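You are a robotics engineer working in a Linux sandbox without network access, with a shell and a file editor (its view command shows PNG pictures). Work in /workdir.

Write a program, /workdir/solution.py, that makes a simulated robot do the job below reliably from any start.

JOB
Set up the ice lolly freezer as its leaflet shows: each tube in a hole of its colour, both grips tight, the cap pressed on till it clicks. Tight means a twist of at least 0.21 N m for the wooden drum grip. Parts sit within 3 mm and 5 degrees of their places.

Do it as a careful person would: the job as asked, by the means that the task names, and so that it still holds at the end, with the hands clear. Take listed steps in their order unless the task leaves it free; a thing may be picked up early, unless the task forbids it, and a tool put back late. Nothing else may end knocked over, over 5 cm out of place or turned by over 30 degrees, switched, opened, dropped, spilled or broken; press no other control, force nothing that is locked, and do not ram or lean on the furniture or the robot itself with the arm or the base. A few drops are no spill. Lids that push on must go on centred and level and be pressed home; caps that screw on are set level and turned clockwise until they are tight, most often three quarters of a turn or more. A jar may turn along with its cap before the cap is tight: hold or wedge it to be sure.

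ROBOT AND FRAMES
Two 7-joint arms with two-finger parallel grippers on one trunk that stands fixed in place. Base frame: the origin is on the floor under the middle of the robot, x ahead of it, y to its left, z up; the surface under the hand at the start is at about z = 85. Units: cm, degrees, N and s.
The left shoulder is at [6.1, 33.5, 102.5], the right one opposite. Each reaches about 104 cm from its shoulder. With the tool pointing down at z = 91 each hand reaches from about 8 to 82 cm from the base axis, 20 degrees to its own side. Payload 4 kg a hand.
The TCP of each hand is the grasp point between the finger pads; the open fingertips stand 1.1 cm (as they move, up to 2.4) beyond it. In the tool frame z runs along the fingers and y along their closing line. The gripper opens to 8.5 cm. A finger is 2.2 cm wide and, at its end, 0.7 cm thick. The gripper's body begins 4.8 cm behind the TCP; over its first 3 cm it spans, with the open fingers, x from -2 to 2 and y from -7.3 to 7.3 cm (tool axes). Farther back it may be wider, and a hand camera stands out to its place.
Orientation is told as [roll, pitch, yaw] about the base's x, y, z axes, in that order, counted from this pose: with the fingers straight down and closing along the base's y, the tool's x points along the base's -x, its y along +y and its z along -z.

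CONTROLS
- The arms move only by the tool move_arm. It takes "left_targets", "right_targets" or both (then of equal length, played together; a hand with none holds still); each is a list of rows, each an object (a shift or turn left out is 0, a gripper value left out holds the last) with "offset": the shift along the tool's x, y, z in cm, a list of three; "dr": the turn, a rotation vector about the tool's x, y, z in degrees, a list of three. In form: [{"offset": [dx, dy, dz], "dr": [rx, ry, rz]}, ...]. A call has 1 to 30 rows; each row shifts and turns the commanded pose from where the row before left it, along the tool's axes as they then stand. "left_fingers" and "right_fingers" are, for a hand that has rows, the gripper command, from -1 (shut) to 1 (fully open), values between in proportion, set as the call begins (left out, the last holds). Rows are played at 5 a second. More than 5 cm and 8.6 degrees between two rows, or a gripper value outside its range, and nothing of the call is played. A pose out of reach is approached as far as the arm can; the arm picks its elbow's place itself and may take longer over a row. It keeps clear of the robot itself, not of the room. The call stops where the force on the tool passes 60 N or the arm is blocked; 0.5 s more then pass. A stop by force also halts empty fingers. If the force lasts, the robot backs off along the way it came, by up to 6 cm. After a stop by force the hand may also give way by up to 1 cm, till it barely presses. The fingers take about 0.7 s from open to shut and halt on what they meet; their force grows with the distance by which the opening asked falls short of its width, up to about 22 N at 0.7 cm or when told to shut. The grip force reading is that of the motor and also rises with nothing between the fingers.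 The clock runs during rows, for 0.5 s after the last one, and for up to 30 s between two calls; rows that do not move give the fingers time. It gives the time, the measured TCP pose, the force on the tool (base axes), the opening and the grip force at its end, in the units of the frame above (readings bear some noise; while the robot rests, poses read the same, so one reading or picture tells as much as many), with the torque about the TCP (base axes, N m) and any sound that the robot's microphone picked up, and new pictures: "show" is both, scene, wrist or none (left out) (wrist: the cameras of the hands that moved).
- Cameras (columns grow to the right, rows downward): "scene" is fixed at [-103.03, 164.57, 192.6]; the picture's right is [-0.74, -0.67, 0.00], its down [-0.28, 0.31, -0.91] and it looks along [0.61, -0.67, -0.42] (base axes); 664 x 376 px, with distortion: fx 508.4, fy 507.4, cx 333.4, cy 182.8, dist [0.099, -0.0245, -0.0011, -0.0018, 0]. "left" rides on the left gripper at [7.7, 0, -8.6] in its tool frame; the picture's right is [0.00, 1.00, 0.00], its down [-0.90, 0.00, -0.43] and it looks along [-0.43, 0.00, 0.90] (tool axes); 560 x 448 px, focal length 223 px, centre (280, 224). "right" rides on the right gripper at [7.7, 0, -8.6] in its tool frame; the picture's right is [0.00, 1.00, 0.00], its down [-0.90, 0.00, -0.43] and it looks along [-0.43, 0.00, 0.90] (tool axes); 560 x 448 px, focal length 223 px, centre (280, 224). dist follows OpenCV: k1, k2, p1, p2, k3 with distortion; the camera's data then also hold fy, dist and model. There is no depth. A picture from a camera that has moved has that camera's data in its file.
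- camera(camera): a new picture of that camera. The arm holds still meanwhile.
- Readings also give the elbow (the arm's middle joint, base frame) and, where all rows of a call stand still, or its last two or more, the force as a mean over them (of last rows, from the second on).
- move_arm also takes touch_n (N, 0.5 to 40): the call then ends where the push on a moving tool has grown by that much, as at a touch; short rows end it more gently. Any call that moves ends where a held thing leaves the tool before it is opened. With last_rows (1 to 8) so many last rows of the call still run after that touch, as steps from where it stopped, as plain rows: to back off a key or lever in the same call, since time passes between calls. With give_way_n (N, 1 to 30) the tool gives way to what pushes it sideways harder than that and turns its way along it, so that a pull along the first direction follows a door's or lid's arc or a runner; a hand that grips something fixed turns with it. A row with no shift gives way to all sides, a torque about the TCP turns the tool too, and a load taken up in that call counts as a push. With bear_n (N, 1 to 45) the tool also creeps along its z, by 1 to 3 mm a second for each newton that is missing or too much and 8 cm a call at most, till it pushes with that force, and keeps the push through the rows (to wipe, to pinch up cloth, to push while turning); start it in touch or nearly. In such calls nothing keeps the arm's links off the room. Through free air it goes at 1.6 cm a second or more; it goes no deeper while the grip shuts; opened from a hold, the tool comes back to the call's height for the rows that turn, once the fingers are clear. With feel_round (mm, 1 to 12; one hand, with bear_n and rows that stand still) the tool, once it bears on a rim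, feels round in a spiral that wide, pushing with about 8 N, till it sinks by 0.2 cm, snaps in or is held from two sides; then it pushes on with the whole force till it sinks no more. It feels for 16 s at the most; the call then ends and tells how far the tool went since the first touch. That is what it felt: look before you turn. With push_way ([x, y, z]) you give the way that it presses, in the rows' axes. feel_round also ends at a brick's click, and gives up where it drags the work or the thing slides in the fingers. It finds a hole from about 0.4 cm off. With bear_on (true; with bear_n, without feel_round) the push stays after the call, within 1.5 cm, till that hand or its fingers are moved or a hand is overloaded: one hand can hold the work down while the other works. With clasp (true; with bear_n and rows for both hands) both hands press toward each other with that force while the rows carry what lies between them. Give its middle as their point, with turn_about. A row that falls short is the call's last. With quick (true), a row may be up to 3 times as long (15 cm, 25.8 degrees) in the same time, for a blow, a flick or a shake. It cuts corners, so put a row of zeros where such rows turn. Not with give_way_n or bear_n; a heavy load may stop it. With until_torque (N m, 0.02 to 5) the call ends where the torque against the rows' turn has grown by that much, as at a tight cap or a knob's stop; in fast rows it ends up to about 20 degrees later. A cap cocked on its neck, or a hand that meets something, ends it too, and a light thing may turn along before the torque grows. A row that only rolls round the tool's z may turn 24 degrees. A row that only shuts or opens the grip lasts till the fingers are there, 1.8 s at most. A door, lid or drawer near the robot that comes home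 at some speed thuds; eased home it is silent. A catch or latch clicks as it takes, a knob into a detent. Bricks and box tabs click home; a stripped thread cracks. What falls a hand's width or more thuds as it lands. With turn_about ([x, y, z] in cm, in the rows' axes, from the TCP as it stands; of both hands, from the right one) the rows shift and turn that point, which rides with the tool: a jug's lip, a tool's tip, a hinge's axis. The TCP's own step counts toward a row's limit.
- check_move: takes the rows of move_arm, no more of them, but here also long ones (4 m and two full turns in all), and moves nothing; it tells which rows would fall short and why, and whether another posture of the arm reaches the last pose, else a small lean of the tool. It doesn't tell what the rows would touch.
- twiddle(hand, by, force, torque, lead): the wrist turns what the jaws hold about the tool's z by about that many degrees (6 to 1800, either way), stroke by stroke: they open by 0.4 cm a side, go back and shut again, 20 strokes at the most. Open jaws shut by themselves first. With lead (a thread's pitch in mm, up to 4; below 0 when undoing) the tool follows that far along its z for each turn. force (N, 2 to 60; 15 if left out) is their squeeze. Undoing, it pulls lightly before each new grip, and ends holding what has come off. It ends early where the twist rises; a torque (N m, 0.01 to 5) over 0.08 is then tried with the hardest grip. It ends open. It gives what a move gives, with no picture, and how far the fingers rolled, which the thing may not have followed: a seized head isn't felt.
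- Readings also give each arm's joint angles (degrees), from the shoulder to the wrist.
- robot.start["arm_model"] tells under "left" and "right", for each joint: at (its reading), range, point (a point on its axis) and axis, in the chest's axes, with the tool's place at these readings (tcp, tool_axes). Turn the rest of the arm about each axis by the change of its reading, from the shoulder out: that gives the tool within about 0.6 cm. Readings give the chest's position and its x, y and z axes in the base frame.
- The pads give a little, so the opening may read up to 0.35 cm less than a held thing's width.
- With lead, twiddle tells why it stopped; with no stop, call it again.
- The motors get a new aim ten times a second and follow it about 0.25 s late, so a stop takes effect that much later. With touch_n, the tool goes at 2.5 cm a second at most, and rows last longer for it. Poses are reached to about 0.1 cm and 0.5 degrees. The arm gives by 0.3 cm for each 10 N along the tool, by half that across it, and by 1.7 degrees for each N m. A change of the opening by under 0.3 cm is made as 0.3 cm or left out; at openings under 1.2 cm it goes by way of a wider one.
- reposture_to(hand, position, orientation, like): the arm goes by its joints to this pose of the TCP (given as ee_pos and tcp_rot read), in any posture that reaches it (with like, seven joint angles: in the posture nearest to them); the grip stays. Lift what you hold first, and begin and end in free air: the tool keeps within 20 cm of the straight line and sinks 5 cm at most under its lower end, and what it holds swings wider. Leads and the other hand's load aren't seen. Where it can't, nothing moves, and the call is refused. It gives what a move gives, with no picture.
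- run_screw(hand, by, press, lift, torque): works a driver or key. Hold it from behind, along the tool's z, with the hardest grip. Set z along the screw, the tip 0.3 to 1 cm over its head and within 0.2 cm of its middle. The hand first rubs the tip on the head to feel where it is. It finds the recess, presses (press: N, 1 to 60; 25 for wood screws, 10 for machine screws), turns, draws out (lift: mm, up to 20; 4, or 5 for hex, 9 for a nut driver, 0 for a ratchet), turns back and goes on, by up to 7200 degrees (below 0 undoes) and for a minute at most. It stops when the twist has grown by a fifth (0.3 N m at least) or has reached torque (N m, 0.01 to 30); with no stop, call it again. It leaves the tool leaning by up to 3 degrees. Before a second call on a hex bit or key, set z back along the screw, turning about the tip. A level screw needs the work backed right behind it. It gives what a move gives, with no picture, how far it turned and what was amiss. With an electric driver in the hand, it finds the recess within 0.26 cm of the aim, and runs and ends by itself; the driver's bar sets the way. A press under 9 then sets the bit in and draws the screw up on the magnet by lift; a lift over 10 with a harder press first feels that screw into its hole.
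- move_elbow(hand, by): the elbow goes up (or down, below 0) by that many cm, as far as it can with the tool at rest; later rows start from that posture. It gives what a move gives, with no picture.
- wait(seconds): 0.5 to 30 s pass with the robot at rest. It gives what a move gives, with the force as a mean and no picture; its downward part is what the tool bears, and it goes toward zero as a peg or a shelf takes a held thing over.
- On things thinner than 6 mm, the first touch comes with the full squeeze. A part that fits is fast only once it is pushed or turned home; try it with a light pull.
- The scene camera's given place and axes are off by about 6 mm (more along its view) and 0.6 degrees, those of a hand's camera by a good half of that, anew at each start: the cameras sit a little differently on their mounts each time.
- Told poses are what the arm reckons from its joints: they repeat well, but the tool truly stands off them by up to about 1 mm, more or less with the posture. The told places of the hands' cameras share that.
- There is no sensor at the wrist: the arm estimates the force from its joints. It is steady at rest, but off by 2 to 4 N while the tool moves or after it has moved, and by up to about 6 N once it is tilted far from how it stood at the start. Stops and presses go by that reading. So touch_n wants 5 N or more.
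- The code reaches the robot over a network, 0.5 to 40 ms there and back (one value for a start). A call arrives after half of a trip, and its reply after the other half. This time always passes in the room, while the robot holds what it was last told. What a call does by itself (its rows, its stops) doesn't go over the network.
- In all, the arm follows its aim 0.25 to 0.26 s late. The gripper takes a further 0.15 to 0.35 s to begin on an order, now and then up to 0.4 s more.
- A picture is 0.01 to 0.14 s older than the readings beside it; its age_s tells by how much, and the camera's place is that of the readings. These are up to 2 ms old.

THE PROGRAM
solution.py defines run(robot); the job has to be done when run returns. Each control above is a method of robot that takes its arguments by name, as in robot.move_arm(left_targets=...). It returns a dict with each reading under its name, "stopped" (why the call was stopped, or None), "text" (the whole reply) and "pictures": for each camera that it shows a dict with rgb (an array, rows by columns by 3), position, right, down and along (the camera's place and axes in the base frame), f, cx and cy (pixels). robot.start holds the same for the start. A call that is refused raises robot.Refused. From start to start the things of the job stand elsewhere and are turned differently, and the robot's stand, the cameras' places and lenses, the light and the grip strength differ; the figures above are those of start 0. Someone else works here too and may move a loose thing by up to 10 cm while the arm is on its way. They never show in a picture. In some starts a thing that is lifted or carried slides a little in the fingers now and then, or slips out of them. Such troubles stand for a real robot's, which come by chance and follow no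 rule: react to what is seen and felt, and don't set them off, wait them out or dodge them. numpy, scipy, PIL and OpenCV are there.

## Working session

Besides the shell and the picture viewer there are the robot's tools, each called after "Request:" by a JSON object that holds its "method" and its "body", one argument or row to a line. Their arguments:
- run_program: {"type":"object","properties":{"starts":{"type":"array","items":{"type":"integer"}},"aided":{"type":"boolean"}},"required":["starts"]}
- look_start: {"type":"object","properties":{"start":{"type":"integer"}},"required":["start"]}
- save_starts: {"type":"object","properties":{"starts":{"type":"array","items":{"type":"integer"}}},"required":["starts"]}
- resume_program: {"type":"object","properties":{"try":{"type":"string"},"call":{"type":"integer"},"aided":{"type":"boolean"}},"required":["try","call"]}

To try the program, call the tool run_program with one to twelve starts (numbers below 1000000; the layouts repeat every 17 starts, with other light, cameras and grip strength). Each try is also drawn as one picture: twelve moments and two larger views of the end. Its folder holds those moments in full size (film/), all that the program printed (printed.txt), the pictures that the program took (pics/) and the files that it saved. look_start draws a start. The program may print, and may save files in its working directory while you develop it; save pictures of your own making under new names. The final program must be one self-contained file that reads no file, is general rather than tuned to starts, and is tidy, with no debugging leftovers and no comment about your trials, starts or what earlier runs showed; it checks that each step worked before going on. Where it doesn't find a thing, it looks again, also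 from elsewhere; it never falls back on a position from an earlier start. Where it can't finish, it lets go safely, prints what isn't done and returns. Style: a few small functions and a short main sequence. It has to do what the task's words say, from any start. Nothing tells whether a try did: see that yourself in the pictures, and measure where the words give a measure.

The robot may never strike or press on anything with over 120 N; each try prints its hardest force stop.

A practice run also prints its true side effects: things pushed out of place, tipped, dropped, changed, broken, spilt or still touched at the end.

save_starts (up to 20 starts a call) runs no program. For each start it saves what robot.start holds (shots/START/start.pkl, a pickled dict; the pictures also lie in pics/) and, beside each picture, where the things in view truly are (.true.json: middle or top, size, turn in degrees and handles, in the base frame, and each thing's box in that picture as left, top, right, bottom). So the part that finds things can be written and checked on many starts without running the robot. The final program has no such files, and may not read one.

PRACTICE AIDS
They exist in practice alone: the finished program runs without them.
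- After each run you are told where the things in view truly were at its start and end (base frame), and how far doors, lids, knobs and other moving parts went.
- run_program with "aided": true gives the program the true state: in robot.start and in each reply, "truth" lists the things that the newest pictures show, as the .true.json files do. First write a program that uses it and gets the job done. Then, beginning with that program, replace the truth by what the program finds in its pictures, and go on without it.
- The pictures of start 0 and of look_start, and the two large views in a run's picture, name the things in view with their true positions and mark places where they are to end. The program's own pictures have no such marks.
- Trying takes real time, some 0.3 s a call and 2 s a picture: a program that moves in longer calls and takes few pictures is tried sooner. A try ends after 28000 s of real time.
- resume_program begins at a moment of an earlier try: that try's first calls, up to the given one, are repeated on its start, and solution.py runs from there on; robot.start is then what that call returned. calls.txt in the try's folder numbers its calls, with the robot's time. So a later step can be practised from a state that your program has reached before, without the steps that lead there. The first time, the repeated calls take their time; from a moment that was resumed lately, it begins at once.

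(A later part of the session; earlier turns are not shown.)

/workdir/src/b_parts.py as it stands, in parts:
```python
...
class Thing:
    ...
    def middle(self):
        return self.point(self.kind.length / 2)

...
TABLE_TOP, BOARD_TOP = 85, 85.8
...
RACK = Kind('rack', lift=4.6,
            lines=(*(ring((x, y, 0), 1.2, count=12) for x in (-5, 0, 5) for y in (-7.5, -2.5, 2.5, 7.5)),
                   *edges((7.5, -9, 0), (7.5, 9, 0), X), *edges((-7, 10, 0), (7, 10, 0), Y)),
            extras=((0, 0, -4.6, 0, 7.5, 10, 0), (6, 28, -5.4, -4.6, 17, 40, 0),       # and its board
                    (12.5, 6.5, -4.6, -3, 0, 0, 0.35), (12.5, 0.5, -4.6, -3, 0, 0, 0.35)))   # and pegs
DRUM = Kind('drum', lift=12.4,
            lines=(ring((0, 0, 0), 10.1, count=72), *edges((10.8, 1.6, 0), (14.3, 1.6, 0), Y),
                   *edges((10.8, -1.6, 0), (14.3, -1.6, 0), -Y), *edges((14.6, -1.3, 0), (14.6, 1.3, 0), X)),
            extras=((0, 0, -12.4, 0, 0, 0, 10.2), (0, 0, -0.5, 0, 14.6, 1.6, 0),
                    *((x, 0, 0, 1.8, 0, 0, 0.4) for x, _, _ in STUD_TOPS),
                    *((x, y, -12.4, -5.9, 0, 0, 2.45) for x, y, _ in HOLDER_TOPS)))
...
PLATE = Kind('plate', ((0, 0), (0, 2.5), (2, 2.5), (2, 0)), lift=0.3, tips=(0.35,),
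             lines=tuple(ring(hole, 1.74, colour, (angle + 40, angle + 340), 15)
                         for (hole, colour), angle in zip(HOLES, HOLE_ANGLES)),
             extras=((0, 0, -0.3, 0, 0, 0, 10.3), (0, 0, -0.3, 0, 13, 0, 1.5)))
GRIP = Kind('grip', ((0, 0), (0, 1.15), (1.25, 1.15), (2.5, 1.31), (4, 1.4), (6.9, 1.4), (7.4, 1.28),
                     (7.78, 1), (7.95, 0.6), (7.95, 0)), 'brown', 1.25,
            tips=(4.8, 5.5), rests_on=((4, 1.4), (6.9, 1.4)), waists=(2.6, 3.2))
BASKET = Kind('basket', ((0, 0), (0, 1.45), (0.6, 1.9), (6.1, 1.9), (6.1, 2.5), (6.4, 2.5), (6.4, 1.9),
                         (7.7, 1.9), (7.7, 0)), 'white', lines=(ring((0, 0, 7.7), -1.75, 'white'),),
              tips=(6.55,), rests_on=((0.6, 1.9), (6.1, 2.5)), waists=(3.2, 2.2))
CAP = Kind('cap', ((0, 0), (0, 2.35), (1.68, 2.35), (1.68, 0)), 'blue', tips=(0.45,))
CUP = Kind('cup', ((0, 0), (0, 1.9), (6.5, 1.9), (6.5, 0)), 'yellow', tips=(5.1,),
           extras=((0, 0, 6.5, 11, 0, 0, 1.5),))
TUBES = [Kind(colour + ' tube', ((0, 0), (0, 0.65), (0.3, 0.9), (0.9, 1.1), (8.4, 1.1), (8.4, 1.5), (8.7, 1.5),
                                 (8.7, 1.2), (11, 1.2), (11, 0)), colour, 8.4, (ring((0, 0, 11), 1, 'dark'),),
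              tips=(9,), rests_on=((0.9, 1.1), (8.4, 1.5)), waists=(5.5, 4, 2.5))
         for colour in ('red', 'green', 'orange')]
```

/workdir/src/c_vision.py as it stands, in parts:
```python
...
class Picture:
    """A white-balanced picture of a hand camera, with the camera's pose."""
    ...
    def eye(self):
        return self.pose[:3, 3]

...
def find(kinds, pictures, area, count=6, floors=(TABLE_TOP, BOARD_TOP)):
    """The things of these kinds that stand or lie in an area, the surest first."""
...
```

```bash
cd /workdir && cat src/d_arm.py src/e_handling.py
```

```text
# ------------------------------------------------------------------ the arms

CAMERA = np.array([7.7, 0, -8.6])         # in the tool's axes
UPPER_ARM, FOREARM, WRIST = 42.1, 31.4, 31


def finger_tips(opening):
    """How far the fingertips stand beyond the TCP."""
    return np.interp(opening, (3, 5, 7, 8.5), (2.4, 2.15, 1.7, 1.1))


def hand_balls(opening):
    """Balls (x, y, z, radius) that fill the gripper, its camera and the wrist, in the tool's axes."""
    tips, half = finger_tips(opening), opening / 2
    side = [(x, half + 0.35, tips - 0.35, 0.36) for x in (-0.75, 0, 0.75)]
    side += [(x, half + 0.6, tips - back, 0.62) for x in (-0.5, 0.5) for back in (1.2, 2.1, 3)]
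    side += [(x, y, z, r) for x in (-0.45, 0.45) for y, z, r in (
        (half + 1.8, tips - 4.8, 1.2), (0.6 * half + 3.1, -4.8, 1.5), (0.3 * half + 4.5, -7.5, 1.55))]
    side += [(0, 1.8, -7, 2.1), (8.2, 1, -10.3, 1.8)]
    middle = [(5, 0, -12.5, 2), (0, 0, -12, 3.9), (0, 0, -20, 6), (0, 0, -29, 5.5)]
    return np.vstack([side, np.multiply(side, (1, -1, 1, 1)), middle])


def skin(thing):
    """Balls of no size all over a thing."""
    out = heading(np.arange(0, 360, 30))
    points = [(x, y, z) + np.sign(out.round(3)) * (long, wide, 0) + radius * out
              for x, y, low, high, long, wide, radius in thing.kind.blocks for z in np.r_[low:high:2.5, high]]
    return np.pad(apply(thing.pose, np.vstack(points)), ((0, 0), (0, 1)))


def gaps(tools, balls, things):
    """For each block of the things and each tool pose, the gap to the balls that ride with the tool."""
    result = []
    for thing in things:
        x, y, z = np.moveaxis(apply(inverse(thing.pose) @ tools, balls[:, :3]), -1, 0)
        for x0, y0, low, high, long, wide, radius in thing.kind.blocks:
            aside = np.hypot((abs(x - x0) - long).clip(0), (abs(y - y0) - wide).clip(0)) - radius
            above = np.maximum(low - z, z - high)
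            result.append((np.hypot(aside.clip(0), above.clip(0)) - balls[:, 3]).min(-1))
    return np.array(result)


def crowding(tools, balls, things):
    """A cost that grows as the hand comes near things, without end where it would touch one."""
    gap = gaps(tools, balls, things)
    return np.where(gap > 0.08, np.exp(-gap.clip(0) / 0.45), np.inf).sum(0)


def angle_about(axis, a, b):
    return np.degrees(np.arctan2(dot(np.cross(a, b), axis), dot(a, b)))


class Arm:
    """One arm: where it is, what it holds, and its moves."""

    def __init__(self, robot, side, things):
        self.robot, self.side, self.things = robot, side, things
        self.sign = 1 if side == 'left' else -1
        self.shoulder = np.array([6.1, 33.5 * self.sign, 102.5])
        self.home = frame((35, 56 * self.sign, 120), -UP, X)
        self.mount = np.eye(4)
        self.held = None          # a Thing whose pose is in the tool's axes
        self.other = None
        self.read(robot.start)
        self.aim, self.opening = self.pose, self.width

    def read(self, reply):
        self.reply = reply
        axes = Rotation.from_euler('xyz', reply[self.side + '_tcp_rot'], degrees=True).as_matrix() @ DOWN
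        self.pose = pose(reply[self.side + '_ee_pos'], axes)
        self.joints = np.array(reply[self.side + '_joint angles'])
        self.width = reply[self.side + '_gripper_width']

    def call(self, control, **arguments):
        """Run a control; tell why it stopped early, if it did."""
        try:
            self.read(getattr(self.robot, control)(**arguments))
        except self.robot.Refused as refusal:
            raise Trouble(f'{control} was refused: {refusal}') from None
        if self.reply['stopped']:
            self.aim = self.pose
        if self.held and self.width < self.opening - 0.8:
            name, self.held, self.opening = self.held.kind.name, None, self.width
            raise Trouble(f'the {name} has left the fingers')
        return self.reply['stopped']

    def rows(self, rows, **options):
        return self.call('move_arm', **{self.side + '_targets': rows}, **options)

    def fingers(self, opening):
        self.rows([{}], **{self.side + '_fingers': float(np.clip(opening / 4.25 - 1, -1, 1))})
        self.opening = self.width

    def picture(self):
        self.rows([{}])
        return Picture(self.robot.camera(camera=self.side)['pictures'][self.side], self.mount, self.width)

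    def posture(self, tools):
        """The joint angles that reach tool poses with the elbow up."""
        z = tools[..., :3, 2]
        span = tools[..., :3, 3] - WRIST * z - self.shoulder
        distance, hinge = np.linalg.norm(span, axis=-1, keepdims=True), unit(np.cross(UP, span))
        cosine = ((UPPER_ARM ** 2 + distance ** 2 - FOREARM ** 2) / (2 * UPPER_ARM * distance)).clip(-1, 1)
        upper = cosine * unit(span) + np.sqrt(1 - cosine ** 2) * np.cross(unit(span), hinge)
        fore = unit(span - UPPER_ARM * upper)
        bend = unit(np.cross(fore, z))
        return np.stack([-self.sign * angle_about(UP, Y, hinge), angle_about(hinge, UP, upper), 0 * cosine[..., 0],
                         angle_about(hinge, upper, fore), self.sign * angle_about(fore, hinge, bend),
                         angle_about(bend, fore, z), self.sign * angle_about(z, -bend, tools[..., :3, 1])], -1)

    def strain(self, tools):
        """A cost that grows near the joints' limits, without end beyond them."""
        joints = self.posture(tools)
        room = np.minimum(joints - (-120, -100, -1, 24, -150, 12, -168), (120, 100, 1, 140, 150, 113, 168) - joints)
        room = np.delete(room, 2, -1)
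        return np.where(room > 0, 0.3 * np.exp(-room.clip(0) / 8), np.inf).sum(-1)

    def tool_at(self, joints):
        start = self.robot.start
        model = start['arm_model'][self.side]
        result = pose(start['chest position'], np.transpose(start['chest axes']))
        for point, axis, angle in zip(np.array(model['point']), model['axis'], (joints - model['at']).T):
            result = result @ pose(point) @ turn(unit(np.array(axis)), angle) @ pose(-point)
        return result @ pose(model['tcp'], np.transpose(model['tool_axes']))

    def obstacles(self, but=None):
        """All that the hand has to keep clear of, the other arm's hand and shoulder included."""
        other = self.other
        hand = Kind('hand', extras=[(x, y, z - r, z + r, 0, 0, r) for x, y, z, r in hand_balls(other.opening)])
        things = [thing for thing in self.things if thing is not but]
        return things + [Thing(hand, other.pose), Thing(SHOULDER, pose(other.shoulder))]

    def route(self, goal):
        """Joint angles to go by, so that hand and load keep clear on the way to the goal."""
        balls = np.vstack([hand_balls(self.opening)] + ([skin(self.held)] if self.held else []))
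        ends, obstacles = np.array([self.pose, goal]), self.obstacles()
        needed = min(2, gaps(ends, balls, obstacles).min() - 0.3)
        inward = unit((self.shoulder - ends[:, :3, 3]) * (1, 1, 0))
        for rise, pull in ((0, 0), (4, 0), (8, 0), (4, 7), (8, 7), (14, 7), (8, 14), (14, 14), (20, 14), (14, 22)):
            first, last = pose(rise * UP + pull * inward) @ ends
            for stops in ([last, goal], [first, goal], [first, last, goal]) if rise else ([goal],):
                if np.isfinite(self.strain(np.array(stops))).all():
                    chain = np.vstack([self.joints, self.posture(np.array(stops))])
                    path = self.tool_at(np.linspace(chain[:-1], chain[1:], 40).reshape(-1, 7))
                    if gaps(path, balls, obstacles).min() > needed and path[:, 2, 3].min() > ends[:, 2, 3].min() - 3:
                        return chain
        raise Trouble('there is no clear way for the hand')

    def fly(self, goal):
        """Go by the joints through free air to a tool pose."""
        chain = self.route(goal)
        hops = [np.linspace(a, b, int(abs(b - a)[:6].max() / 60) + 2)[1:] for a, b in zip(chain, chain[1:])]
        hops = np.vstack(hops)
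        for joints, tool in zip(hops, [*self.tool_at(hops)[:-1], goal]):
            orientation = Rotation.from_matrix(tool[:3, :3] @ DOWN).as_euler('xyz', degrees=True)
            stopped = self.call('reposture_to', hand=self.side, position=tool[:3, 3].tolist(),
                                orientation=orientation.tolist(), like=joints.tolist())
            if stopped:
                raise Trouble(f'the arm was stopped: {stopped}')
            self.aim = tool

    def slide(self, goal, step=2.0, touch=None):
        """Go straight to a tool pose, step cm a row; tell whether a touch ended it."""
        change = inverse(self.aim) @ goal
        spin = Rotation.from_matrix(change[:3, :3]).as_rotvec(degrees=True)
        count = int(max(np.linalg.norm(change[:3, 3]) / step, np.linalg.norm(spin) / 4)) + 1
        rows = [{'offset': (change[:3, 3] @ turn(spin, i / count)[:3, :3] / count).tolist(),
                 'dr': (spin / count).tolist()} for i in range(count)]
        for first in range(0, count, 30):
            if stopped := self.rows(rows[first:first + 30], **({'touch_n': touch} if touch else {})):
                if touch:
                    return True
                raise Trouble(f'the arm was stopped: {stopped}')
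        self.aim = goal
        if np.linalg.norm((self.pose - goal)[:3, 3]) > (1.5 if touch else 0.6):
            self.aim = self.pose
            raise Trouble('the hand fell short')
        return False

    def shift(self, offset, step=2.0, touch=None):
        return self.slide(pose(offset) @ self.aim, step, touch)

    def park(self):
        if np.linalg.norm((self.pose - self.home)[:3, 3]) > 1:
            self.fly(self.home)

    def look(self, target, distance, lean=(0, 0, 0), facing=0):
        """A picture of a point from above, with the camera on the hand's side given by facing if it can be."""
        self.other.park()
        tilts, turns = np.mgrid[0:55:5, -180:180:15].reshape(2, -1)
        z = unit(np.tan(np.radians(tilts))[:, None] * unit((target - self.shoulder) * (1, 1, 0)) + lean - UP)
        tools = frame(target - distance * z, z, heading(facing + turns)) @ pose(-CAMERA)
        cost = 0.03 * tilts + 0.01 * abs(turns) + self.strain(tools)
        cost += crowding(tools, hand_balls(self.opening) + (0, 0, 0, 1.5), self.obstacles())
        if np.isinf(cost.min()):
            raise Trouble('a place cannot be looked at')
        self.fly(tools[cost.argmin()])
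        return self.picture()


# ------------------------------------------------------------------ taking and placing

SLACK = 1.1               # the fingers open this much wider than what they take or let go of
HOVER = 12.5              # the hand comes down on a loose thing, and lifts it, by this much
HANDOVER = np.array([38, 0, 118])


@dataclass
class Seat:
    """Where a kind belongs: its pose in the axes of a base, and how far it is sunk into that."""
    kind: Kind
    base: Thing
    place: np.ndarray
    depth: float

    @property
    def pose(self):
        return self.base.pose @ self.place


@dataclass
class Grasp:
    hold: np.ndarray          # the thing's pose in the tool's axes
    width: float
    cost: float = 0


def grasps(kind, lying):
    """The ways to take a kind: by its waist if it lies, else by its head, the hand leaning more or less."""
    def grasp(height, lean, depth, cost, spin=0):
        width = 2 * kind.radius(height)
        hold = pose((0, 0, finger_tips(width) - depth)) @ turn(Y, 180 - lean) @ pose(-height * UP)
        return Grasp(hold @ turn(UP, spin), width, cost)

    if kind is PLATE:
        return [grasp(kind.tips[0] + 0.5, 0, 0.5, 0, spin) for spin in range(0, 180, 15)]
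    if not lying:
        return [grasp(tips + 0.5 + 0.017 * abs(lean), lean, 0.5, 0.03 * abs(lean) + 0.3 * rank)
                for rank, tips in enumerate(kind.tips) for lean in (0, 10, -10, 20, -20, 30, -30)]
    axis = Thing(kind, resting(kind, 0, True))
    return [grasp(height, lean, min(axis.point(height)[2], 1.8) - 0.3 - 0.018 * abs(abs(lean) - 90),
                  0.02 * abs(abs(lean) - 90) + 0.15 * rank)
            for rank, height in enumerate(kind.waists) for lean in (90, -90, 105, -105, -75, 120, -120)]


def best_turn(arm, thing, grasp, way):
    """The cost of the best tool pose round a thing, coming along the given way, and that pose's turn."""
    spins = np.arange(0, 360, 180 if thing.kind is PLATE or thing.lying else 15)
    tools = thing.pose @ turn(UP, spins) @ inverse(grasp.hold)
    path = pose(np.outer((0, 0.2, 0.5, 1), way))[:, None] @ tools
    cost = arm.strain(path).max(0) + 0.01 * (tools[:, :3, 0] @ X + 1)
    if np.isfinite(cost).any():
        cost += crowding(path, hand_balls(grasp.width + SLACK), arm.obstacles(but=thing)).max(0)
    return cost.min(), turn(UP, spins[cost.argmin()])


def seat_turn(arm, seat, grasp):
    return best_turn(arm, Thing(seat.kind, seat.pose), grasp, (seat.depth + 3) * UP)


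def plan(arms, things, seat, way):
    """The best arm, thing, grasp and turn; what is taken by its head has to reach the seat that way too."""
    options = []
    for arm, lying in product(arms, {thing.lying for thing in things}):
        for grasp in grasps(seat.kind, lying):
            onward = grasp.cost + (0 if lying else seat_turn(arm, seat, grasp)[0])
            for thing in things:
                if thing.lying == lying and onward < min((option[0] for option in options), default=np.inf):
                    cost, spin = best_turn(arm, thing, grasp, way)
                    options.append((onward + cost + 2 * (lying and arm.side == 'left'), arm, thing, grasp, spin))
    cost, *choice = min(options, key=lambda option: option[0], default=[np.inf])
    if np.isinf(cost):
        raise Trouble(f'no {seat.kind.name} is in sight and in reach')
    return choice


def take(arm, thing, grasp, spin, way, spread):
    """Come along the way to the thing, finding it anew at two stops, and shut the fingers on it."""
    def tool(share):
        return pose(share * way) @ thing.pose @ spin @ inverse(grasp.hold)

    arm.fingers(grasp.width + SLACK)
    arm.fly(tool(1))
    pictures = []
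    try:
        for share in (4 / np.linalg.norm(way), 0):
            pictures.append(arm.picture())
            seen = fit(thing, pictures, spread)
            if support(seen, pictures[-1:]) < 0.75 * SURE:
                raise Trouble(f'the {thing.kind.name} is not where it was')
            thing.pose = seen.pose
            if arm.slide(tool(share), *((2.0, None) if share else (0.5, 8))):
                raise Trouble(f'the fingers met something on the way to the {thing.kind.name}')
        arm.fingers(0)
        if abs(arm.width - grasp.width) > 0.4:
            arm.fingers(grasp.width + SLACK)
            raise Trouble(f'the fingers did not shut on the {thing.kind.name}')
    except Trouble:
        arm.slide(tool(1))
        raise
    arm.held = Thing(thing.kind, inverse(arm.pose) @ thing.pose @ spin)
    arm.held.pose[1, 3] = 0


def check_hold(arm, picture):
    """Find how the held thing sits in the fingers now: it may have slid."""
    held, tool = arm.held, arm.pose
    starts = [replace(held, pose=pose(-sag * UP) @ tool @ turn(Y, swing) @ held.pose)
              for sag in (0, 0.3, 0.6, 1, 1.5) for swing in (0, 4, -4, 9, -9)]
    spread = (0.15, 0.02, 0.3, 0.003, 0.03, 0.03)
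    fits = [fit(start, [picture], spread, tool[:3, :3], (0.15, 0.1, 0, 0))
            for start in starts[:1] + sorted(starts, key=lambda start: -support(start, [picture], 0.15))[:2]]
    best = max(fits, key=lambda thing: thing.score + 0.04 * (thing is fits[0]))
    if best.score > 0.75 * SURE:
        held.pose = inverse(tool) @ best.pose


def let_go(arm, way):
    arm.held = None
    arm.fingers(arm.opening + SLACK)
    arm.shift(way)


def hand_over(giver, seat):
    """The other hand takes by its head what the giver holds by its waist."""
    taker, axis = giver.other, giver.held.pose[:3, 2]
    rise = 90 - np.degrees(np.arccos(-axis[2])) / 2
    head = heading(rise) @ np.array([-giver.sign * Y, UP, X])
    shown = frame(HANDOVER, head, X) @ pose(-seat.kind.length / 2 * UP)
    tools = shown @ turn(UP, np.array([0, 180])) @ turn(UP, 90) @ inverse(giver.held.pose)
    giver.fly(tools[tools[:, 2, 2].argmin()])
    check_hold(giver, giver.picture())
    thing = Thing(seat.kind, giver.pose @ giver.held.pose)
    _, _, grasp, spin = plan([taker], [thing], seat, 8 * head)
    take(taker, thing, grasp, spin, 8 * head, (0.15, 0.15, 0.15, 0.02, 0.02, 0.02))
    away = -giver.pose[:3, 2]
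    let_go(giver, 9 * unit(away - (away @ head) * head))
    giver.park()
    return taker


def lower(arm, goal, depth):
    """Sink the held thing gently to the tool's goal; tell how far short of it a touch stopped it."""
    for height, step in ((depth - 1, 0.15), (0.6, 0.5), (-0.15, 0.1)):
        drop = (arm.aim - goal)[2, 3] - height
        if drop > 0 and height != 0 and (height > 0.5 or step == 0.1) and arm.shift(-drop * UP, step, touch=6):
            break
    return (arm.pose - goal)[2, 3]


def insert(arm, seat):
    """Bring the held thing over its seat, look at both again, sink it in and let go."""
    arm.other.park()
    cost, spin = seat_turn(arm, seat, Grasp(arm.held.pose, arm.opening))
    if np.isinf(cost):
        raise Trouble(f'the hand cannot bring the {seat.kind.name} to its place')
    above = pose((seat.depth + 3) * UP)
    arm.fly(above @ seat.pose @ spin @ inverse(arm.held.pose))
    picture = arm.picture()
    check_hold(arm, picture)
    if seat.base.kind is PLATE:
        seen = fit(seat.base, [picture], (0.5, 0.5, 0.03, 0, 0, 0.02))
        if seen.score < 0.75 * SURE:
            raise Trouble('the plate is not where it was')
        seat = replace(seat, base=seen)
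    goal = seat.pose @ spin @ inverse(arm.held.pose)
    arm.slide(pose((seat.depth + 0.5) * UP) @ goal, 1)
    if lower(arm, goal, seat.depth) > 0.45:
        arm.rows([{}] * 2, bear_n=7, feel_round=4, push_way=(-UP @ arm.pose[:3, :3]).tolist())
        arm.aim = arm.pose
        if lower(arm, goal, seat.depth) > 0.45:
            arm.shift(0.5 * UP)
            arm.slide(above @ goal)
            raise Trouble(f'the {seat.kind.name} does not go in')
    let_go(arm, 4 * UP)
    pictures = [arm.picture()]
    arm.slide(pose(max(seat.depth + 3, 7) * UP) @ goal)
    return seat, pictures + [arm.picture()]
```

```bash
cd /workdir && cat src/f_job.py hooks.py dev.py mont.py
```

```text
# ------------------------------------------------------------------ the job

LOOSE = (GRIP, BASKET, CAP, CUP, *TUBES)


class Bench:
    """The two arms and all that is known to stand in their reach."""

    def __init__(self, robot):
        self.things = [Thing(TABLE, np.eye(4))]
        self.placed = []
        self.left, self.right = self.arms = [Arm(robot, side, self.things) for side in ('left', 'right')]
        self.left.other, self.right.other = self.right, self.left
        self.surveys = 0

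    def loose(self, kind):
        return [thing for thing in self.things if thing.kind is kind and thing not in self.placed]

    def the(self, kind):
        for thing in self.things:
            if thing.kind is kind:
                return thing
        raise Trouble(f'the {kind.name} was not found')


def survey(bench, arm):
    """Look over an arm's half of the table, each time from a little elsewhere, and list what is there."""
    bench.surveys += 1
    aside = 3 * heading(137 * bench.surveys)
    arm.fingers(8.5)
    near, middle, far = np.array((10, 34, 58) if arm.sign > 0 else (10, -14, -38))
    spots = ((32, near), (32, middle), (32, far), (52, far), (53, middle), (53, near))
    pictures = [arm.look(np.array([x, y, TABLE_TOP]) + aside, 39) for x, y in spots]
    area = np.array([(10, min(near, far) - 17), (68, max(near, far) + 17)])
    found = find(TUBES, pictures, area, 14) + find((GRIP, BASKET, CAP, CUP), pictures, area)
    for kind in (DRUM, PLATE, RACK):
        if not any(thing.kind is kind for thing in bench.placed):
            found += find([kind], pictures, area, 2, [BOARD_TOP])[:1]
    for thing in found:
        if thing.kind is RACK and thing.pose[0, 0] < 0:
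            thing.pose = thing.pose @ turn(UP, 180)
    again = {thing.kind for thing in found} & {DRUM, PLATE, RACK}
    bench.things[:] = [thing for thing in bench.things if thing in bench.placed or thing.kind not in again and not (
        thing.kind in LOOSE and (abs(thing.middle[:2] - area.mean(0)) < (area[1] - area[0]) / 2 - 2).all())]
    bench.things += [thing for thing in found if thing.kind not in LOOSE or not any(
        other.kind in LOOSE and overlap(thing, other) for other in bench.things)]


def calibrate(arm, plate):
    """Find how the arm's camera truly sits, from views of the plate's rings from all round."""
    out = angle_about(UP, X, plate.middle - arm.shoulder)
    pictures, seen = [], plate
    for facing, lean, distance in ((0, None, 30), (55, 150, 24), (110, 90, 26), (110, -90, 24),
                                   (-55, -150, 26), (-110, -90, 26), (-110, 90, 24)):
        lean = 0 * UP if lean is None else 0.4 * heading(out + lean)
        pictures.append(arm.look(plate.middle, distance, lean, out + facing))
        seen = fit(seen, pictures, STANDING + (0.3, 0.3, 0.4, 0.006, 0.006, 0.006), reaches=(0.7, 0.5, 0.3, 0.2, 0.1, 0, 0))
    if min(support(seen, [picture]) for picture in pictures) < SURE:
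        arm.mount[:] = np.eye(4)
        raise Trouble('the views of the plate do not agree')
    return seen


def measure_drum(bench):
    drum = bench.the(DRUM)
    across = angle_about(UP, X, drum.pose[:3, 1])
    pictures = [bench.left.look(drum.middle, 27, 0.2 * heading(across + 90 * side), across + 180 * side) for side in (0, 1)]
    seen = fit(drum, pictures, (1, 1, 0.3, 0, 0, 0.1))
    if seen.score < SURE:
        raise Trouble('the drum is not where it was')
    drum.pose = seen.pose
    return drum


def sight(bench, kind, place, distance):
    """Look straight down at a feature near a place in the plate's axes: how well it shows, and where."""
    plate = bench.the(PLATE)
    target = (plate.pose @ pose(place))[:3, 3]
    picture = bench.left.look(target + kind.length * UP, distance, facing=angle_about(UP, X, target - plate.middle + 1e-3 * X))
    base = fit(plate, [picture], (0.5, 0.5, 0.03, 0, 0, 0.02))
    seen = fit(Thing(kind, base.pose @ pose(place), sunk=kind.length - 1.6), [picture], (0.1, 0.1, 0, 0, 0, 0), reaches=(0.1, 0.1, 0, 0))
    return seen.score, (inverse(base.pose) @ seen.pose)[:3, 3] if seen.score > SURE else place


def install(bench, seat):
    """Fetch a thing of the seat's kind, unless it is in a hand already, put it in and check that it sits."""
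    arm = next((arm for arm in bench.arms if arm.held), None)
    if not arm:
        for idle in bench.arms:
            if idle.pose[2, 3] < 0:
                idle.park()
        arm, thing, grasp, spin = plan(bench.arms, bench.loose(seat.kind), seat, HOVER * UP)
        arm.other.park()
        take(arm, thing, grasp, spin, HOVER * UP, (1, 1, 0.1, 0.01 * thing.lying, 0.01 * thing.lying, 0.2))
        bench.things.remove(thing)
        arm.shift(HOVER * UP)
    if abs(arm.held.pose[2, 2]) < 0.7:
        arm = hand_over(arm, seat)
    seat, pictures = insert(arm, seat)
    thing = Thing(seat.kind, seat.pose, sunk=seat.depth if seat.depth > 3 else -np.inf)
    tilt = 0.03 * (seat.kind is PLATE)
    seen = fit(thing, pictures, (0.3, 0.3, 0.3, tilt, tilt, 0.03))
    bench.things.append(seen)
    if seen.score < 0.75 * SURE or np.linalg.norm(seen.middle - thing.middle) > 0.45 or seen.pose[2, 2] < np.cos(np.radians(1.2)):
        raise Trouble(f'the {seat.kind.name} does not sit in its place')
    bench.placed.append(seen)
    return seen


def tighten(bench, grip):
    """Screw a grip that stands on its stud down till the wrist feels the torque."""
    arm, grasp = bench.left, grasps(GRIP, False)[0]
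    arm.other.park()
    tools = grip.pose @ turn(UP, np.arange(0, 360, 15)) @ inverse(grasp.hold)
    tool = tools[abs(arm.posture(tools)[:, 6]).argmin()]
    arm.fingers(grasp.width + SLACK)
    arm.fly(pose(7 * UP) @ tool)
    arm.slide(tool, 1)
    for _ in range(6):
        stopped = arm.call('twiddle', hand=arm.side, by=900, force=15, torque=0.3, lead=1.25)
        if stopped:
            break
    arm.aim, arm.opening = arm.pose, arm.width
    arm.shift(8 * UP)
    if 'torque' not in (stopped or ''):
        raise Trouble('the grip does not come tight')


def press(bench, cap):
    """Push the cap down with the fingertips till it clicks."""
    arm = bench.left
    arm.other.park()
    grasp = Grasp(pose((0, 0, finger_tips(1.5))) @ turn(Y, 180) @ pose(-CAP.length * UP), 1.5)
    _, spin = best_turn(arm, cap, grasp, 5 * UP)
    tool = cap.pose @ spin @ inverse(grasp.hold)
    arm.fly(pose(5 * UP) @ tool)
    arm.fingers(1.5)
    arm.slide(pose(0.6 * UP) @ tool)
    heard = False
    for force in (25, 15, 10):
        arm.shift(-2.5 * UP, 0.1, touch=force)
        if heard := 'snap' in arm.reply['text'] or 'click' in arm.reply['text']:
            break
    arm.slide(pose(7 * UP) @ tool)
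    if not heard:
        raise Trouble('the cap does not click')


def persist(bench, step, *arguments):
    """Do a step; after trouble, look over the table again and have another go."""
    for attempt in range(4):
        try:
            if attempt and not any(arm.held for arm in bench.arms):
                for arm in bench.arms:
                    survey(bench, arm)
            return step(bench, *arguments)
        except Trouble as trouble:
            print('Trouble:', trouble)
    raise Trouble


def first_look(bench):
    if not bench.surveys:
        survey(bench, bench.left)
    plate = bench.the(PLATE)
    plate.pose = calibrate(bench.left, plate).pose


def fit_plate(bench):
    drum = measure_drum(bench)
    install(bench, Seat(PLATE, drum, pose(0.35 * UP), 1.8))
    bench.placed.append(drum)


def second_look(bench):
    calibrate(bench.right, bench.the(PLATE))
    survey(bench, bench.right)


def set_grip(bench, stud):
    _, top = sight(bench, STUD, stud, 16)
    seat = Seat(GRIP, bench.the(PLATE), pose(top - 0.9 * UP), 0.9)
    grip = install(bench, seat)
    grip.pose = seat.pose
    return grip


def set_cap(bench):
    _, foot = sight(bench, BASKET, -4.1 * UP, 16)
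    return install(bench, Seat(CAP, bench.the(PLATE), pose(foot + 6.7 * UP), 1))


def set_cup(bench):
    _, top = max((sight(bench, HOLDER, top, 26) for top in HOLDER_TOPS), key=lambda seen: seen[0])
    install(bench, Seat(CUP, bench.the(PLATE), pose(top - 4 * UP), 4))


def run(robot):
    bench = Bench(robot)
    persist(bench, first_look)
    persist(bench, fit_plate)
    persist(bench, second_look)
    plate = bench.the(PLATE)
    for stud in STUD_TOPS:
        persist(bench, tighten, persist(bench, set_grip, stud))
    persist(bench, install, Seat(BASKET, plate, pose(-4.1 * UP), 6.1))
    persist(bench, press, persist(bench, set_cap))
    for tube in TUBES:
        for hole, colour in HOLES:
            if colour == tube.colour:
                persist(bench, install, Seat(tube, plate, pose(hole - 8.4 * UP), 8.4))
    persist(bench, set_cup)
    for arm in bench.arms:
        arm.park()


# ================= development hooks (not part of the final program)
import pickle as _pk, time as _tm, traceback as _tb
np.set_printoptions(precision=2, suppress=True, linewidth=200)
_log = {'pics': [], 'fits': []}
_now = [0.0]
def _say(*a): print(f'[{_now[0]:.0f}]', *a, flush=True)
def _d(t): return f"{t.kind.name} {t.middle.round(2)} ax{t.pose[:3,2].round(2)} s{t.score:.2f}"
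_call = Arm.call
def _call2(self, control, **kw):
    try:
        return _call(self, control, **kw)
    finally:
        r = self.reply; _now[0] = r['time']
        rows = kw.get(self.side + '_targets', [])
        extra = {k: v for k, v in kw.items() if k in ('touch_n', 'feel_round', 'bear_n', self.side + '_fingers')}
        notes = [l for l in r['text'].split('\n') if l.startswith(('heard', 'stopped', 'fingers rolled', 'strokes')) or 'feel' in l or 'felt' in l or 'short' in l or 'first touch' in l]
        if rows != [{}] or extra:
            _say('   ', self.side[0], control[:6], len(rows), extra or '', self.pose[:3, 3], 'F', np.array(r[self.side + '_contact_force']), 'w', self.width, 'q', self.joints.round().astype(int), *notes)
Arm.call = _call2
_picture = Arm.picture
def _picture2(self):
    p = _picture(self); p.n = len(_log['pics']); p.tool = self.pose
    _log['pics'].append(dict(side=self.side, told=p.told, opening=p.opening, tool=self.pose, time=_now[0],
                             png=cv2.imencode('.png', np.clip(p.rgb * 255, 0, 255).astype(np.uint8))[1]))
    return p
Arm.picture = _picture2
_fit = fit; _quiet = [0]
def fit(thing, pictures, spread, *a, **k):
    out = _fit(thing, pictures, spread, *a, **k)
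    if not _quiet[0]:
        _log['fits'].append(dict(kind=thing.kind.name, start=thing.pose.copy(), end=out.pose.copy(), pics=[p.n for p in pictures], mount=pictures[0].mount.copy(), score=out.score, sunk=thing.sunk, spread=spread))
        rv = Rotation.from_matrix(out.pose[:3, :3] @ thing.pose[:3, :3].T).as_rotvec(degrees=True)
        _say(f"  fit#{len(_log['fits'])-1}", _d(out), 'moved', out.middle - thing.middle, rv.round(1), 'pics', [p.n for p in pictures])
    return out
def _wrap(name, before=None, after=None, quiet=False):
    f = globals()[name]
    def g(*a, **k):
        if before: _say(name, before(*a, **k))
        t0 = _tm.process_time(); _quiet[0] += quiet
        try: out = f(*a, **k)
        finally: _quiet[0] -= quiet
        if after: _say(name, '->', after(out, *a), f'({_tm.process_time()-t0:.1f}s)')
        return out
    globals()[name] = g
def _hold(h): return f"lean {np.degrees(np.arctan2(h[0,2],-h[2,2])):.1f} foot {h[:3,3].round(2)}"
_wrap('find', quiet=True)
_wrap('survey', after=lambda o, b, a: a.side + ''.join('\n        ' + _d(t) for t in b.things if t not in b.placed))
_wrap('calibrate', after=lambda o, a, p: f"{a.mount[:3,3]} {Rotation.from_matrix(a.mount[:3,:3]).as_rotvec(degrees=True)} {_d(o)}")
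_wrap('plan', after=lambda o, *a: f"{o[0].side} {_d(o[1])} {_hold(o[2].hold)} spin {np.degrees(np.arctan2(o[3][1,0],o[3][0,0])):.0f}")
_wrap('check_hold', before=lambda a, p: _hold(a.held.pose), after=lambda o, a, p: _hold(a.held.pose))
_wrap('lower', after=lambda o, a, g, d: f'short {o:.2f} aside {(a.pose-g)[:2,3]}')
_wrap('sight', after=lambda o, *a: f'{o[0]:.2f} {o[1]}')
_wrap('install', before=lambda b, s: '======== ' + s.kind.name, after=lambda o, *a: _d(o))
_run = run
def run(robot):
    try: _run(robot)
    except Exception: print(_tb.format_exc()[-900:])
    _pk.dump(_log, open('log.pkl', 'wb'))
    print(' ' * 3000, '\nEND', _now[0])
import glob,pickle,numpy as np,cv2
from mont import mont
SRC=''.join(open(f).read() for f in sorted(glob.glob('/workdir/src/*.py')))
exec(compile(SRC,'solution','exec'))
def survey(n):
    return pickle.load(open(f'/workdir/sv/{n}.pkl','rb'))
def draw(pic,things,z=4,half=45,centre=None):
    m=pic.project(things[0].point(things[0].kind.length/2 if things[0].kind.profile else 0) if centre is None else centre).round()
    M=np.array([[z,0,z*(half-m[0])],[0,z,z*(half-m[1])]],float)
    im=cv2.warpAffine(np.clip(pic.rgb*255,0,255).astype(np.uint8),M,(int(2*half*z),)*2,flags=cv2.INTER_CUBIC)
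    for t in things:
        for q in pic.project(outline(t,pic.eye)[0])@M[:,:2].T+M[:,2]:
            if np.all(abs(q)<5000): cv2.circle(im,tuple(q.round().astype(int).tolist()),1 if z>2.5 else 0,(0,255,255),-1)
    return im
import cv2,numpy as np
def mont(ims,path,cols=3,labels=None,scale=1):
    ims=[cv2.resize(np.ascontiguousarray(i),None,fx=scale,fy=scale,interpolation=cv2.INTER_CUBIC if scale>1 else cv2.INTER_AREA) for i in ims]
    h=max(i.shape[0] for i in ims); w=max(i.shape[1] for i in ims)
    rows=(len(ims)+cols-1)//cols
    out=np.zeros((rows*h,cols*w,3),np.uint8)
    for k,i in enumerate(ims):
        if i.ndim==2: i=np.dstack([i]*3)
        out[k//cols*h:k//cols*h+i.shape[0],k%cols*w:k%cols*w+i.shape[1]]=i
        if labels: cv2.putText(out,str(labels[k]),(k%cols*w+3,k//cols*h+14),0,0.5,(255,0,255),1)
    cv2.imwrite(path,out[...,::-1])
```

```bash
cd /workdir; ls runs sv shots | head -100; cat c3.py | head -60
```

```text
runs:
002_start1
003_start0
004_start0
005_start0
006_start0
007_start0
008_start0
009_start0
010_start0
011_start0
012_start17
012_start18
012_start19
012_start20
012_start21
012_start22
013_start17
013_start21
013_start22
013_start23
013_start24
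013_start25
013_start26
014_start27
014_start28
014_start29
014_start30
014_start31
014_start32
014_start33

shots:
0
1
10
11
12
13
14
15
16
2
3
4
5
6
7
8
9

sv:
0.pkl
1.pkl
10.pkl
11.pkl
12.pkl
13.pkl
14.pkl
15.pkl
16.pkl
2.pkl
3.pkl
4.pkl
5.pkl
6.pkl
7.pkl
8.pkl
9.pkl
mL0.pkl
mL1.pkl
mL10.pkl
mL11.pkl
mL12.pkl
mL13.pkl
mL14.pkl
mL15.pkl
mL16.pkl
mL2.pkl
mL3.pkl
mL4.pkl
mL5.pkl
mL6.pkl
mL7.pkl
mL8.pkl
mL9.pkl
from dev import *
import time,sys
cv2.setNumThreads(1)
np.set_printoptions(precision=2,suppress=True,linewidth=200)
UPR=(1,1,.5,0,0,0); LY=(1,1,.5,.03,.03,.2)
def find(kinds,pics,area,lying,count):
    out=[]
    for kind in kinds:
      for floor in (85,85.8):
        rest=resting(kind,floor,lying)
        for r,g in enumerate(guesses(kind,rest,pics,area,count)):
            q=support(g,pics,.3)
            if q<0.12: continue
            f=fit(g,pics,LY if lying else UPR); f.g=(r,q); f.dz=f.middle[2]-g.middle[2]
            if abs(f.dz)<0.9: out.append(f)
    out.sort(key=lambda t:-t.score); keep=[]
    for t in out:
        if all(np.linalg.norm(t.middle-k.middle)>2 for k in keep): keep.append(t)
    return keep
if __name__=='__main__':
  for n in map(int,sys.argv[1:]):
    P,T=survey(n); m=np.eye(4); t0=time.time()
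    D=np.array([t['centre'] for t in T if t['name']=='ice lolly drum'][0])
    pics=[Picture(P[k],m) for k in ('R0','R1','R2','R3','R4')]
    mL=pickle.load(open(f'sv/mL{n}.pkl','rb')); lp=[Picture(P[k],mL) for k in ('L0','L1','L2','L3','L4')]
    area=((D[0]-22,D[1]-58),(D[0]+22,D[1]-8)); la=((D[0]-22,D[1]+8),(D[0]+22,D[1]+55))
    tr=[t for t in T if 'lolly tube' in t['name'] or 'cup' in t['name'] or 'basket' in t['name']]
    out=[]
    for name,kinds,lying,count in (('tu',TUBES,False,16),('tl',TUBES,True,4),('gu',[GRIP],False,5),('gl',[GRIP],True,5),('cup',[CUP],False,4),('bu',[BASKET],False,6),('bl',[BASKET],True,6),('cap',[CAP],False,3)):
        left=name in('bu','bl','cap')
        F=find(kinds,lp if left else pics,la if left else area,lying,count); s=''; good=[]
        key={'t':'tube','c':'cup','b':'basket','g':'none'}[name[0]] if name!='cap' else 'none'
        mine=[t for t in tr if key in t['name'] and (t['centre'][2]<88.5)==lying]
        for f in F:
            ok=[t for t in mine if np.linalg.norm((np.array(t['centre'])-f.middle)[:2])<1.2 and t['name'].split()[0] in (f.kind.colour,'salt')]
            if ok: good.append(f)
            elif f.score>0.2: s+=f" {f.score:.2f}"+(f'#{f.g[0]}' if key=='none' else '!')
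        if good: s=f" +{len(good)}/{len(mine)} {min(f.score for f in good):.2f}#{max(f.g[0] for f in good)}q{min(f.g[1] for f in good):.2f}"+s
        if len(good)<len(mine): s+=' MISS'
        if s: out.append(name+s)
    print(n,' | '.join(out),round(time.time()-t0),'s',flush=True)
```

View /workdir/start0/pics/000_scene.png

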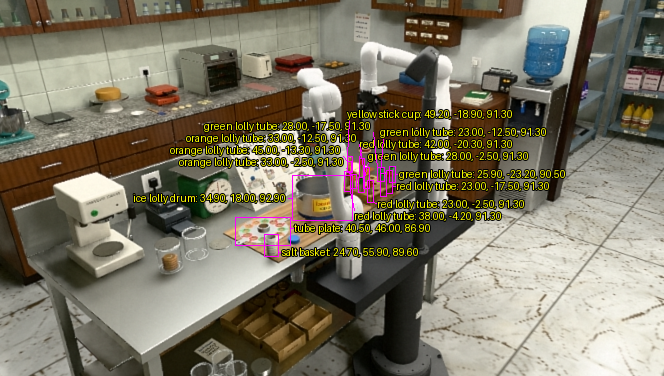

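```bash
cd /workdir && sed -i 's/^def survey(n):/def sv(n):/' dev.py && cat > t1.py <<'EOF'
from dev import *
import time,sys
cv2.setNumThreads(1)
np.set_printoptions(precision=2,suppress=True,linewidth=200)
for n in map(int,sys.argv[1:]):
    P,T=sv(n); t0=time.process_time()
    D=np.array([t['centre'] for t in T if t['name']=='ice lolly drum'][0])
    res=[]
    for side,keys,m,area in (('R',('R0','R1','R2','R3','R4'),np.eye(4),((10,-55),(68,27))),('L',('L0','L1','L2','L3','L4'),pickle.load(open(f'sv/mL{n}.pkl','rb')),((10,-7),(68,75)))):
        pics=[Picture(P[k],m) for k in keys]; area=np.array(area)
        found = find(TUBES, pics, area, 14) + find((GRIP, BASKET, CAP, CUP), pics, area)
        for kind in (DRUM, PLATE, RACK):
            found += find([kind], pics, area, 2, [BOARD_TOP])[:1]
        res.append([(t.kind.name,t.pose,t.score) for t in found])
        s=''
        for t in found:
            if 'tube' in t.kind.name and any(u['name'].split()[0]==t.kind.colour and np.linalg.norm(np.array(u['centre'])[:2]-t.middle[:2])<1.2 for u in T): continue
            s+=f" | {t.kind.name}{'~' if t.lying else ''} {t.middle[:2].round().astype(int)} {t.score:.2f}"
        print(n,side,sum('tube' in t.kind.name for t in found),'tubes',f"{min([t.score for t in found if 'tube' in t.kind.name],default=0):.2f}",s,flush=True)
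    pickle.dump(res,open(f'sv/f{n}.pkl','wb'))
    print('   cpu',round(time.process_time()-t0))
EOF
export OMP_NUM_THREADS=1 OPENBLAS_NUM_THREADS=1; (python t1.py 0 1 2 3 4 5 6 7 8 > o1 2>&1 &) ; timeout 560 python t1.py 9 10 11 12 13 14 15 16 > o2 2>&1; sleep 10; cat o1 o2
```

```text
0 R 12 tubes 0.49  | grip [41 -9] 0.54 | grip~ [50 -5] 0.50 | cup [ 50 -19] 0.50 | grip~ [ 59 -27] 0.35 | drum [36 18] 0.72 | rack [ 28 -10] 0.65
0 L 0 tubes 0.00  | cap [25 44] 0.78 | basket [25 56] 0.50 | drum [35 18] 0.73 | plate [40 46] 0.79
   cpu 55
1 R 12 tubes 0.43  | grip [41  1] 0.55 | grip~ [45 -6] 0.48 | cup [ 41 -13] 0.43 | drum [38 21] 0.67 | rack [28 -6] 0.58
1 L 2 tubes 0.35  | cap [24 42] 0.84 | basket~ [21 68] 0.57 | basket~ [22 66] 0.42 | grip [41  2] 0.42 | drum [38 21] 0.71 | plate [40 51] 0.80
   cpu 55
2 R 12 tubes 0.51  | grip~ [ 48 -13] 0.55 | grip~ [49  1] 0.50 | cup [ 44 -24] 0.43 | drum [35 13] 0.64 | rack [ 28 -15] 0.69
2 L 0 tubes 0.00  | cap [25 32] 0.80 | basket [24 45] 0.57 | grip~ [50  1] 0.42 | drum [36 13] 0.73 | plate [42 47] 0.78
   cpu 54
3 R 12 tubes 0.47  | grip~ [54  3] 0.60 | grip~ [57 -3] 0.59 | cup [ 56 -14] 0.38 | drum [42 23] 0.77 | rack [34 -5] 0.59
3 L 1 tubes 0.40  | cap [30 44] 0.84 | grip~ [54  3] 0.49 | grip [51 64] 0.42 | drum [42 22] 0.71 | plate [50 57] 0.81
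   cpu 56
4 R 12 tubes 0.45  | grip~ [ 48 -10] 0.55 | grip~ [45 -3] 0.52 | cup [ 39 -14] 0.42 | drum [35 18] 0.74 | rack [ 28 -10] 0.63
4 L 1 tubes 0.41  | cap [24 40] 0.81 | basket [24 50] 0.60 | drum [35 18] 0.72 | plate [40 46] 0.80 | rack [28  0] 0.36
   cpu 58
5 R 12 tubes 0.44  | grip~ [44  0] 0.53 | grip~ [ 42 -11] 0.47 | cup [ 42 -20] 0.46 | grip~ [ 58 -27] 0.36 | drum [36 -6] 0.40 | rack [ 28 -10] 0.67
5 L 1 tubes 0.59  | cap [24 40] 0.80 | basket [24 50] 0.58 | grip~ [44  0] 0.40 | drum [35 18] 0.73 | plate [41 46] 0.75
   cpu 57
6 R 12 tubes 0.43  | grip~ [56 -9] 0.58 | grip~ [ 48 -17] 0.46 | cup [ 49 -29] 0.43 | drum [ 41 -16] 0.42 | rack [ 33 -20] 0.58
6 L 0 tubes 0.00  | cap [29 30] 0.78 | basket [29 40] 0.58 | drum [40  8] 0.72 | plate [45 36] 0.80
   cpu 55
7 R 12 tubes 0.46  | grip~ [51  9] 0.58 | grip [41 -9] 0.50 | cup [ 51 -12] 0.38 | drum [36 18] 0.72 | rack [ 28 -10] 0.62
7 L 1 tubes 0.46  | cap [25 38] 0.81 | basket [25 56] 0.51 | grip~ [50  9] 0.45 | drum [35 18] 0.73 | plate [40 46] 0.79
9 R 12 tubes 0.45  | grip~ [50 19] 0.51 | grip~ [43  2] 0.48 | cup [41 -7] 0.43 | drum [36  4] 0.34 | rack [28  0] 0.65
9 L 0 tubes 0.00  | cap [24 50] 0.81 | basket [21 67] 0.52 | drum [35 28] 0.71 | plate [40 56] 0.80 | rack [28  0] 0.34
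   cpu 55
10 R 12 tubes 0.43  | grip~ [50 -7] 0.61 | grip~ [44 -5] 0.49 | cup [ 41 -17] 0.45 | grip~ [ 59 -27] 0.36 | drum [36 18] 0.72 | rack [ 28 -10] 0.59
10 L 0 tubes 0.00  | cap [24 39] 0.81 | basket [26 54] 0.56 | drum [35 18] 0.71 | plate [40 46] 0.80
   cpu 57
11 R 12 tubes 0.37  | grip~ [46 -1] 0.56 | cup [ 39 -10] 0.39 | grip~ [39  6] 0.38 | grip~ [ 59 -22] 0.34 | drum [36 23] 0.62 | rack [28 -5] 0.52
11 L 1 tubes 0.39  | cap [25 51] 0.80 | basket [25 59] 0.55 | grip~ [46 -1] 0.36 | drum [36 23] 0.75 | plate [41 51] 0.74
   cpu 53
12 R 12 tubes 0.49  | grip~ [51 11] 0.51 | cup [ 41 -10] 0.50 | grip~ [43 -2] 0.48 | drum [36 23] 0.75 | rack [29 -5] 0.68
12 L 1 tubes 0.54  | cap [25 45] 0.78 | basket [24 55] 0.57 | drum [35 23] 0.73 | plate [41 51] 0.80
   cpu 56
13 R 12 tubes 0.43  | grip~ [55  4] 0.62 | grip~ [ 54 -13] 0.55 | cup [ 48 -20] 0.48 | grip~ [ 63 -32] 0.41 | drum [41 13] 0.70 | rack [ 33 -15] 0.58
13 L 0 tubes 0.00  | cap [31 41] 0.81 | grip~ [55  4] 0.52 | basket [31 50] 0.51 | drum [40 13] 0.73 | plate [46 41] 0.80
   cpu 55
14 R 12 tubes 0.41  | grip~ [58  0] 0.55 | grip~ [59 -8] 0.51 | cup [ 51 -17] 0.42 | drum [46 14] 0.68 | rack [ 38 -10] 0.56
14 L 3 tubes 0.37  | cap [34 40] 0.83 | basket [35 53] 0.57 | grip~ [58  0] 0.49 | drum [47 14] 0.67 | plate [50 46] 0.79 | rack [38 -5] 0.36
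   cpu 58
15 R 12 tubes 0.40  | grip~ [58  3] 0.48 | cup [ 50 -15] 0.44 | grip~ [50 -2] 0.38 | drum [46 23] 0.69 | rack [38 -5] 0.59
15 L 2 tubes 0.38  | cap [34 48] 0.80 | basket [34 55] 0.56 | drum [45 23] 0.72 | plate [50 51] 0.74
   cpu 56
16 R 12 tubes 0.42  | grip~ [48  9] 0.49 | grip~ [48  2] 0.45 | cup [ 40 -12] 0.45 | drum [35 28] 0.51 | rack [28  0] 0.58
16 L 1 tubes 0.35  | cap [24 50] 0.79 | basket [25 64] 0.54 | drum [35 28] 0.73 | plate [40 60] 0.81
   cpu 56
```

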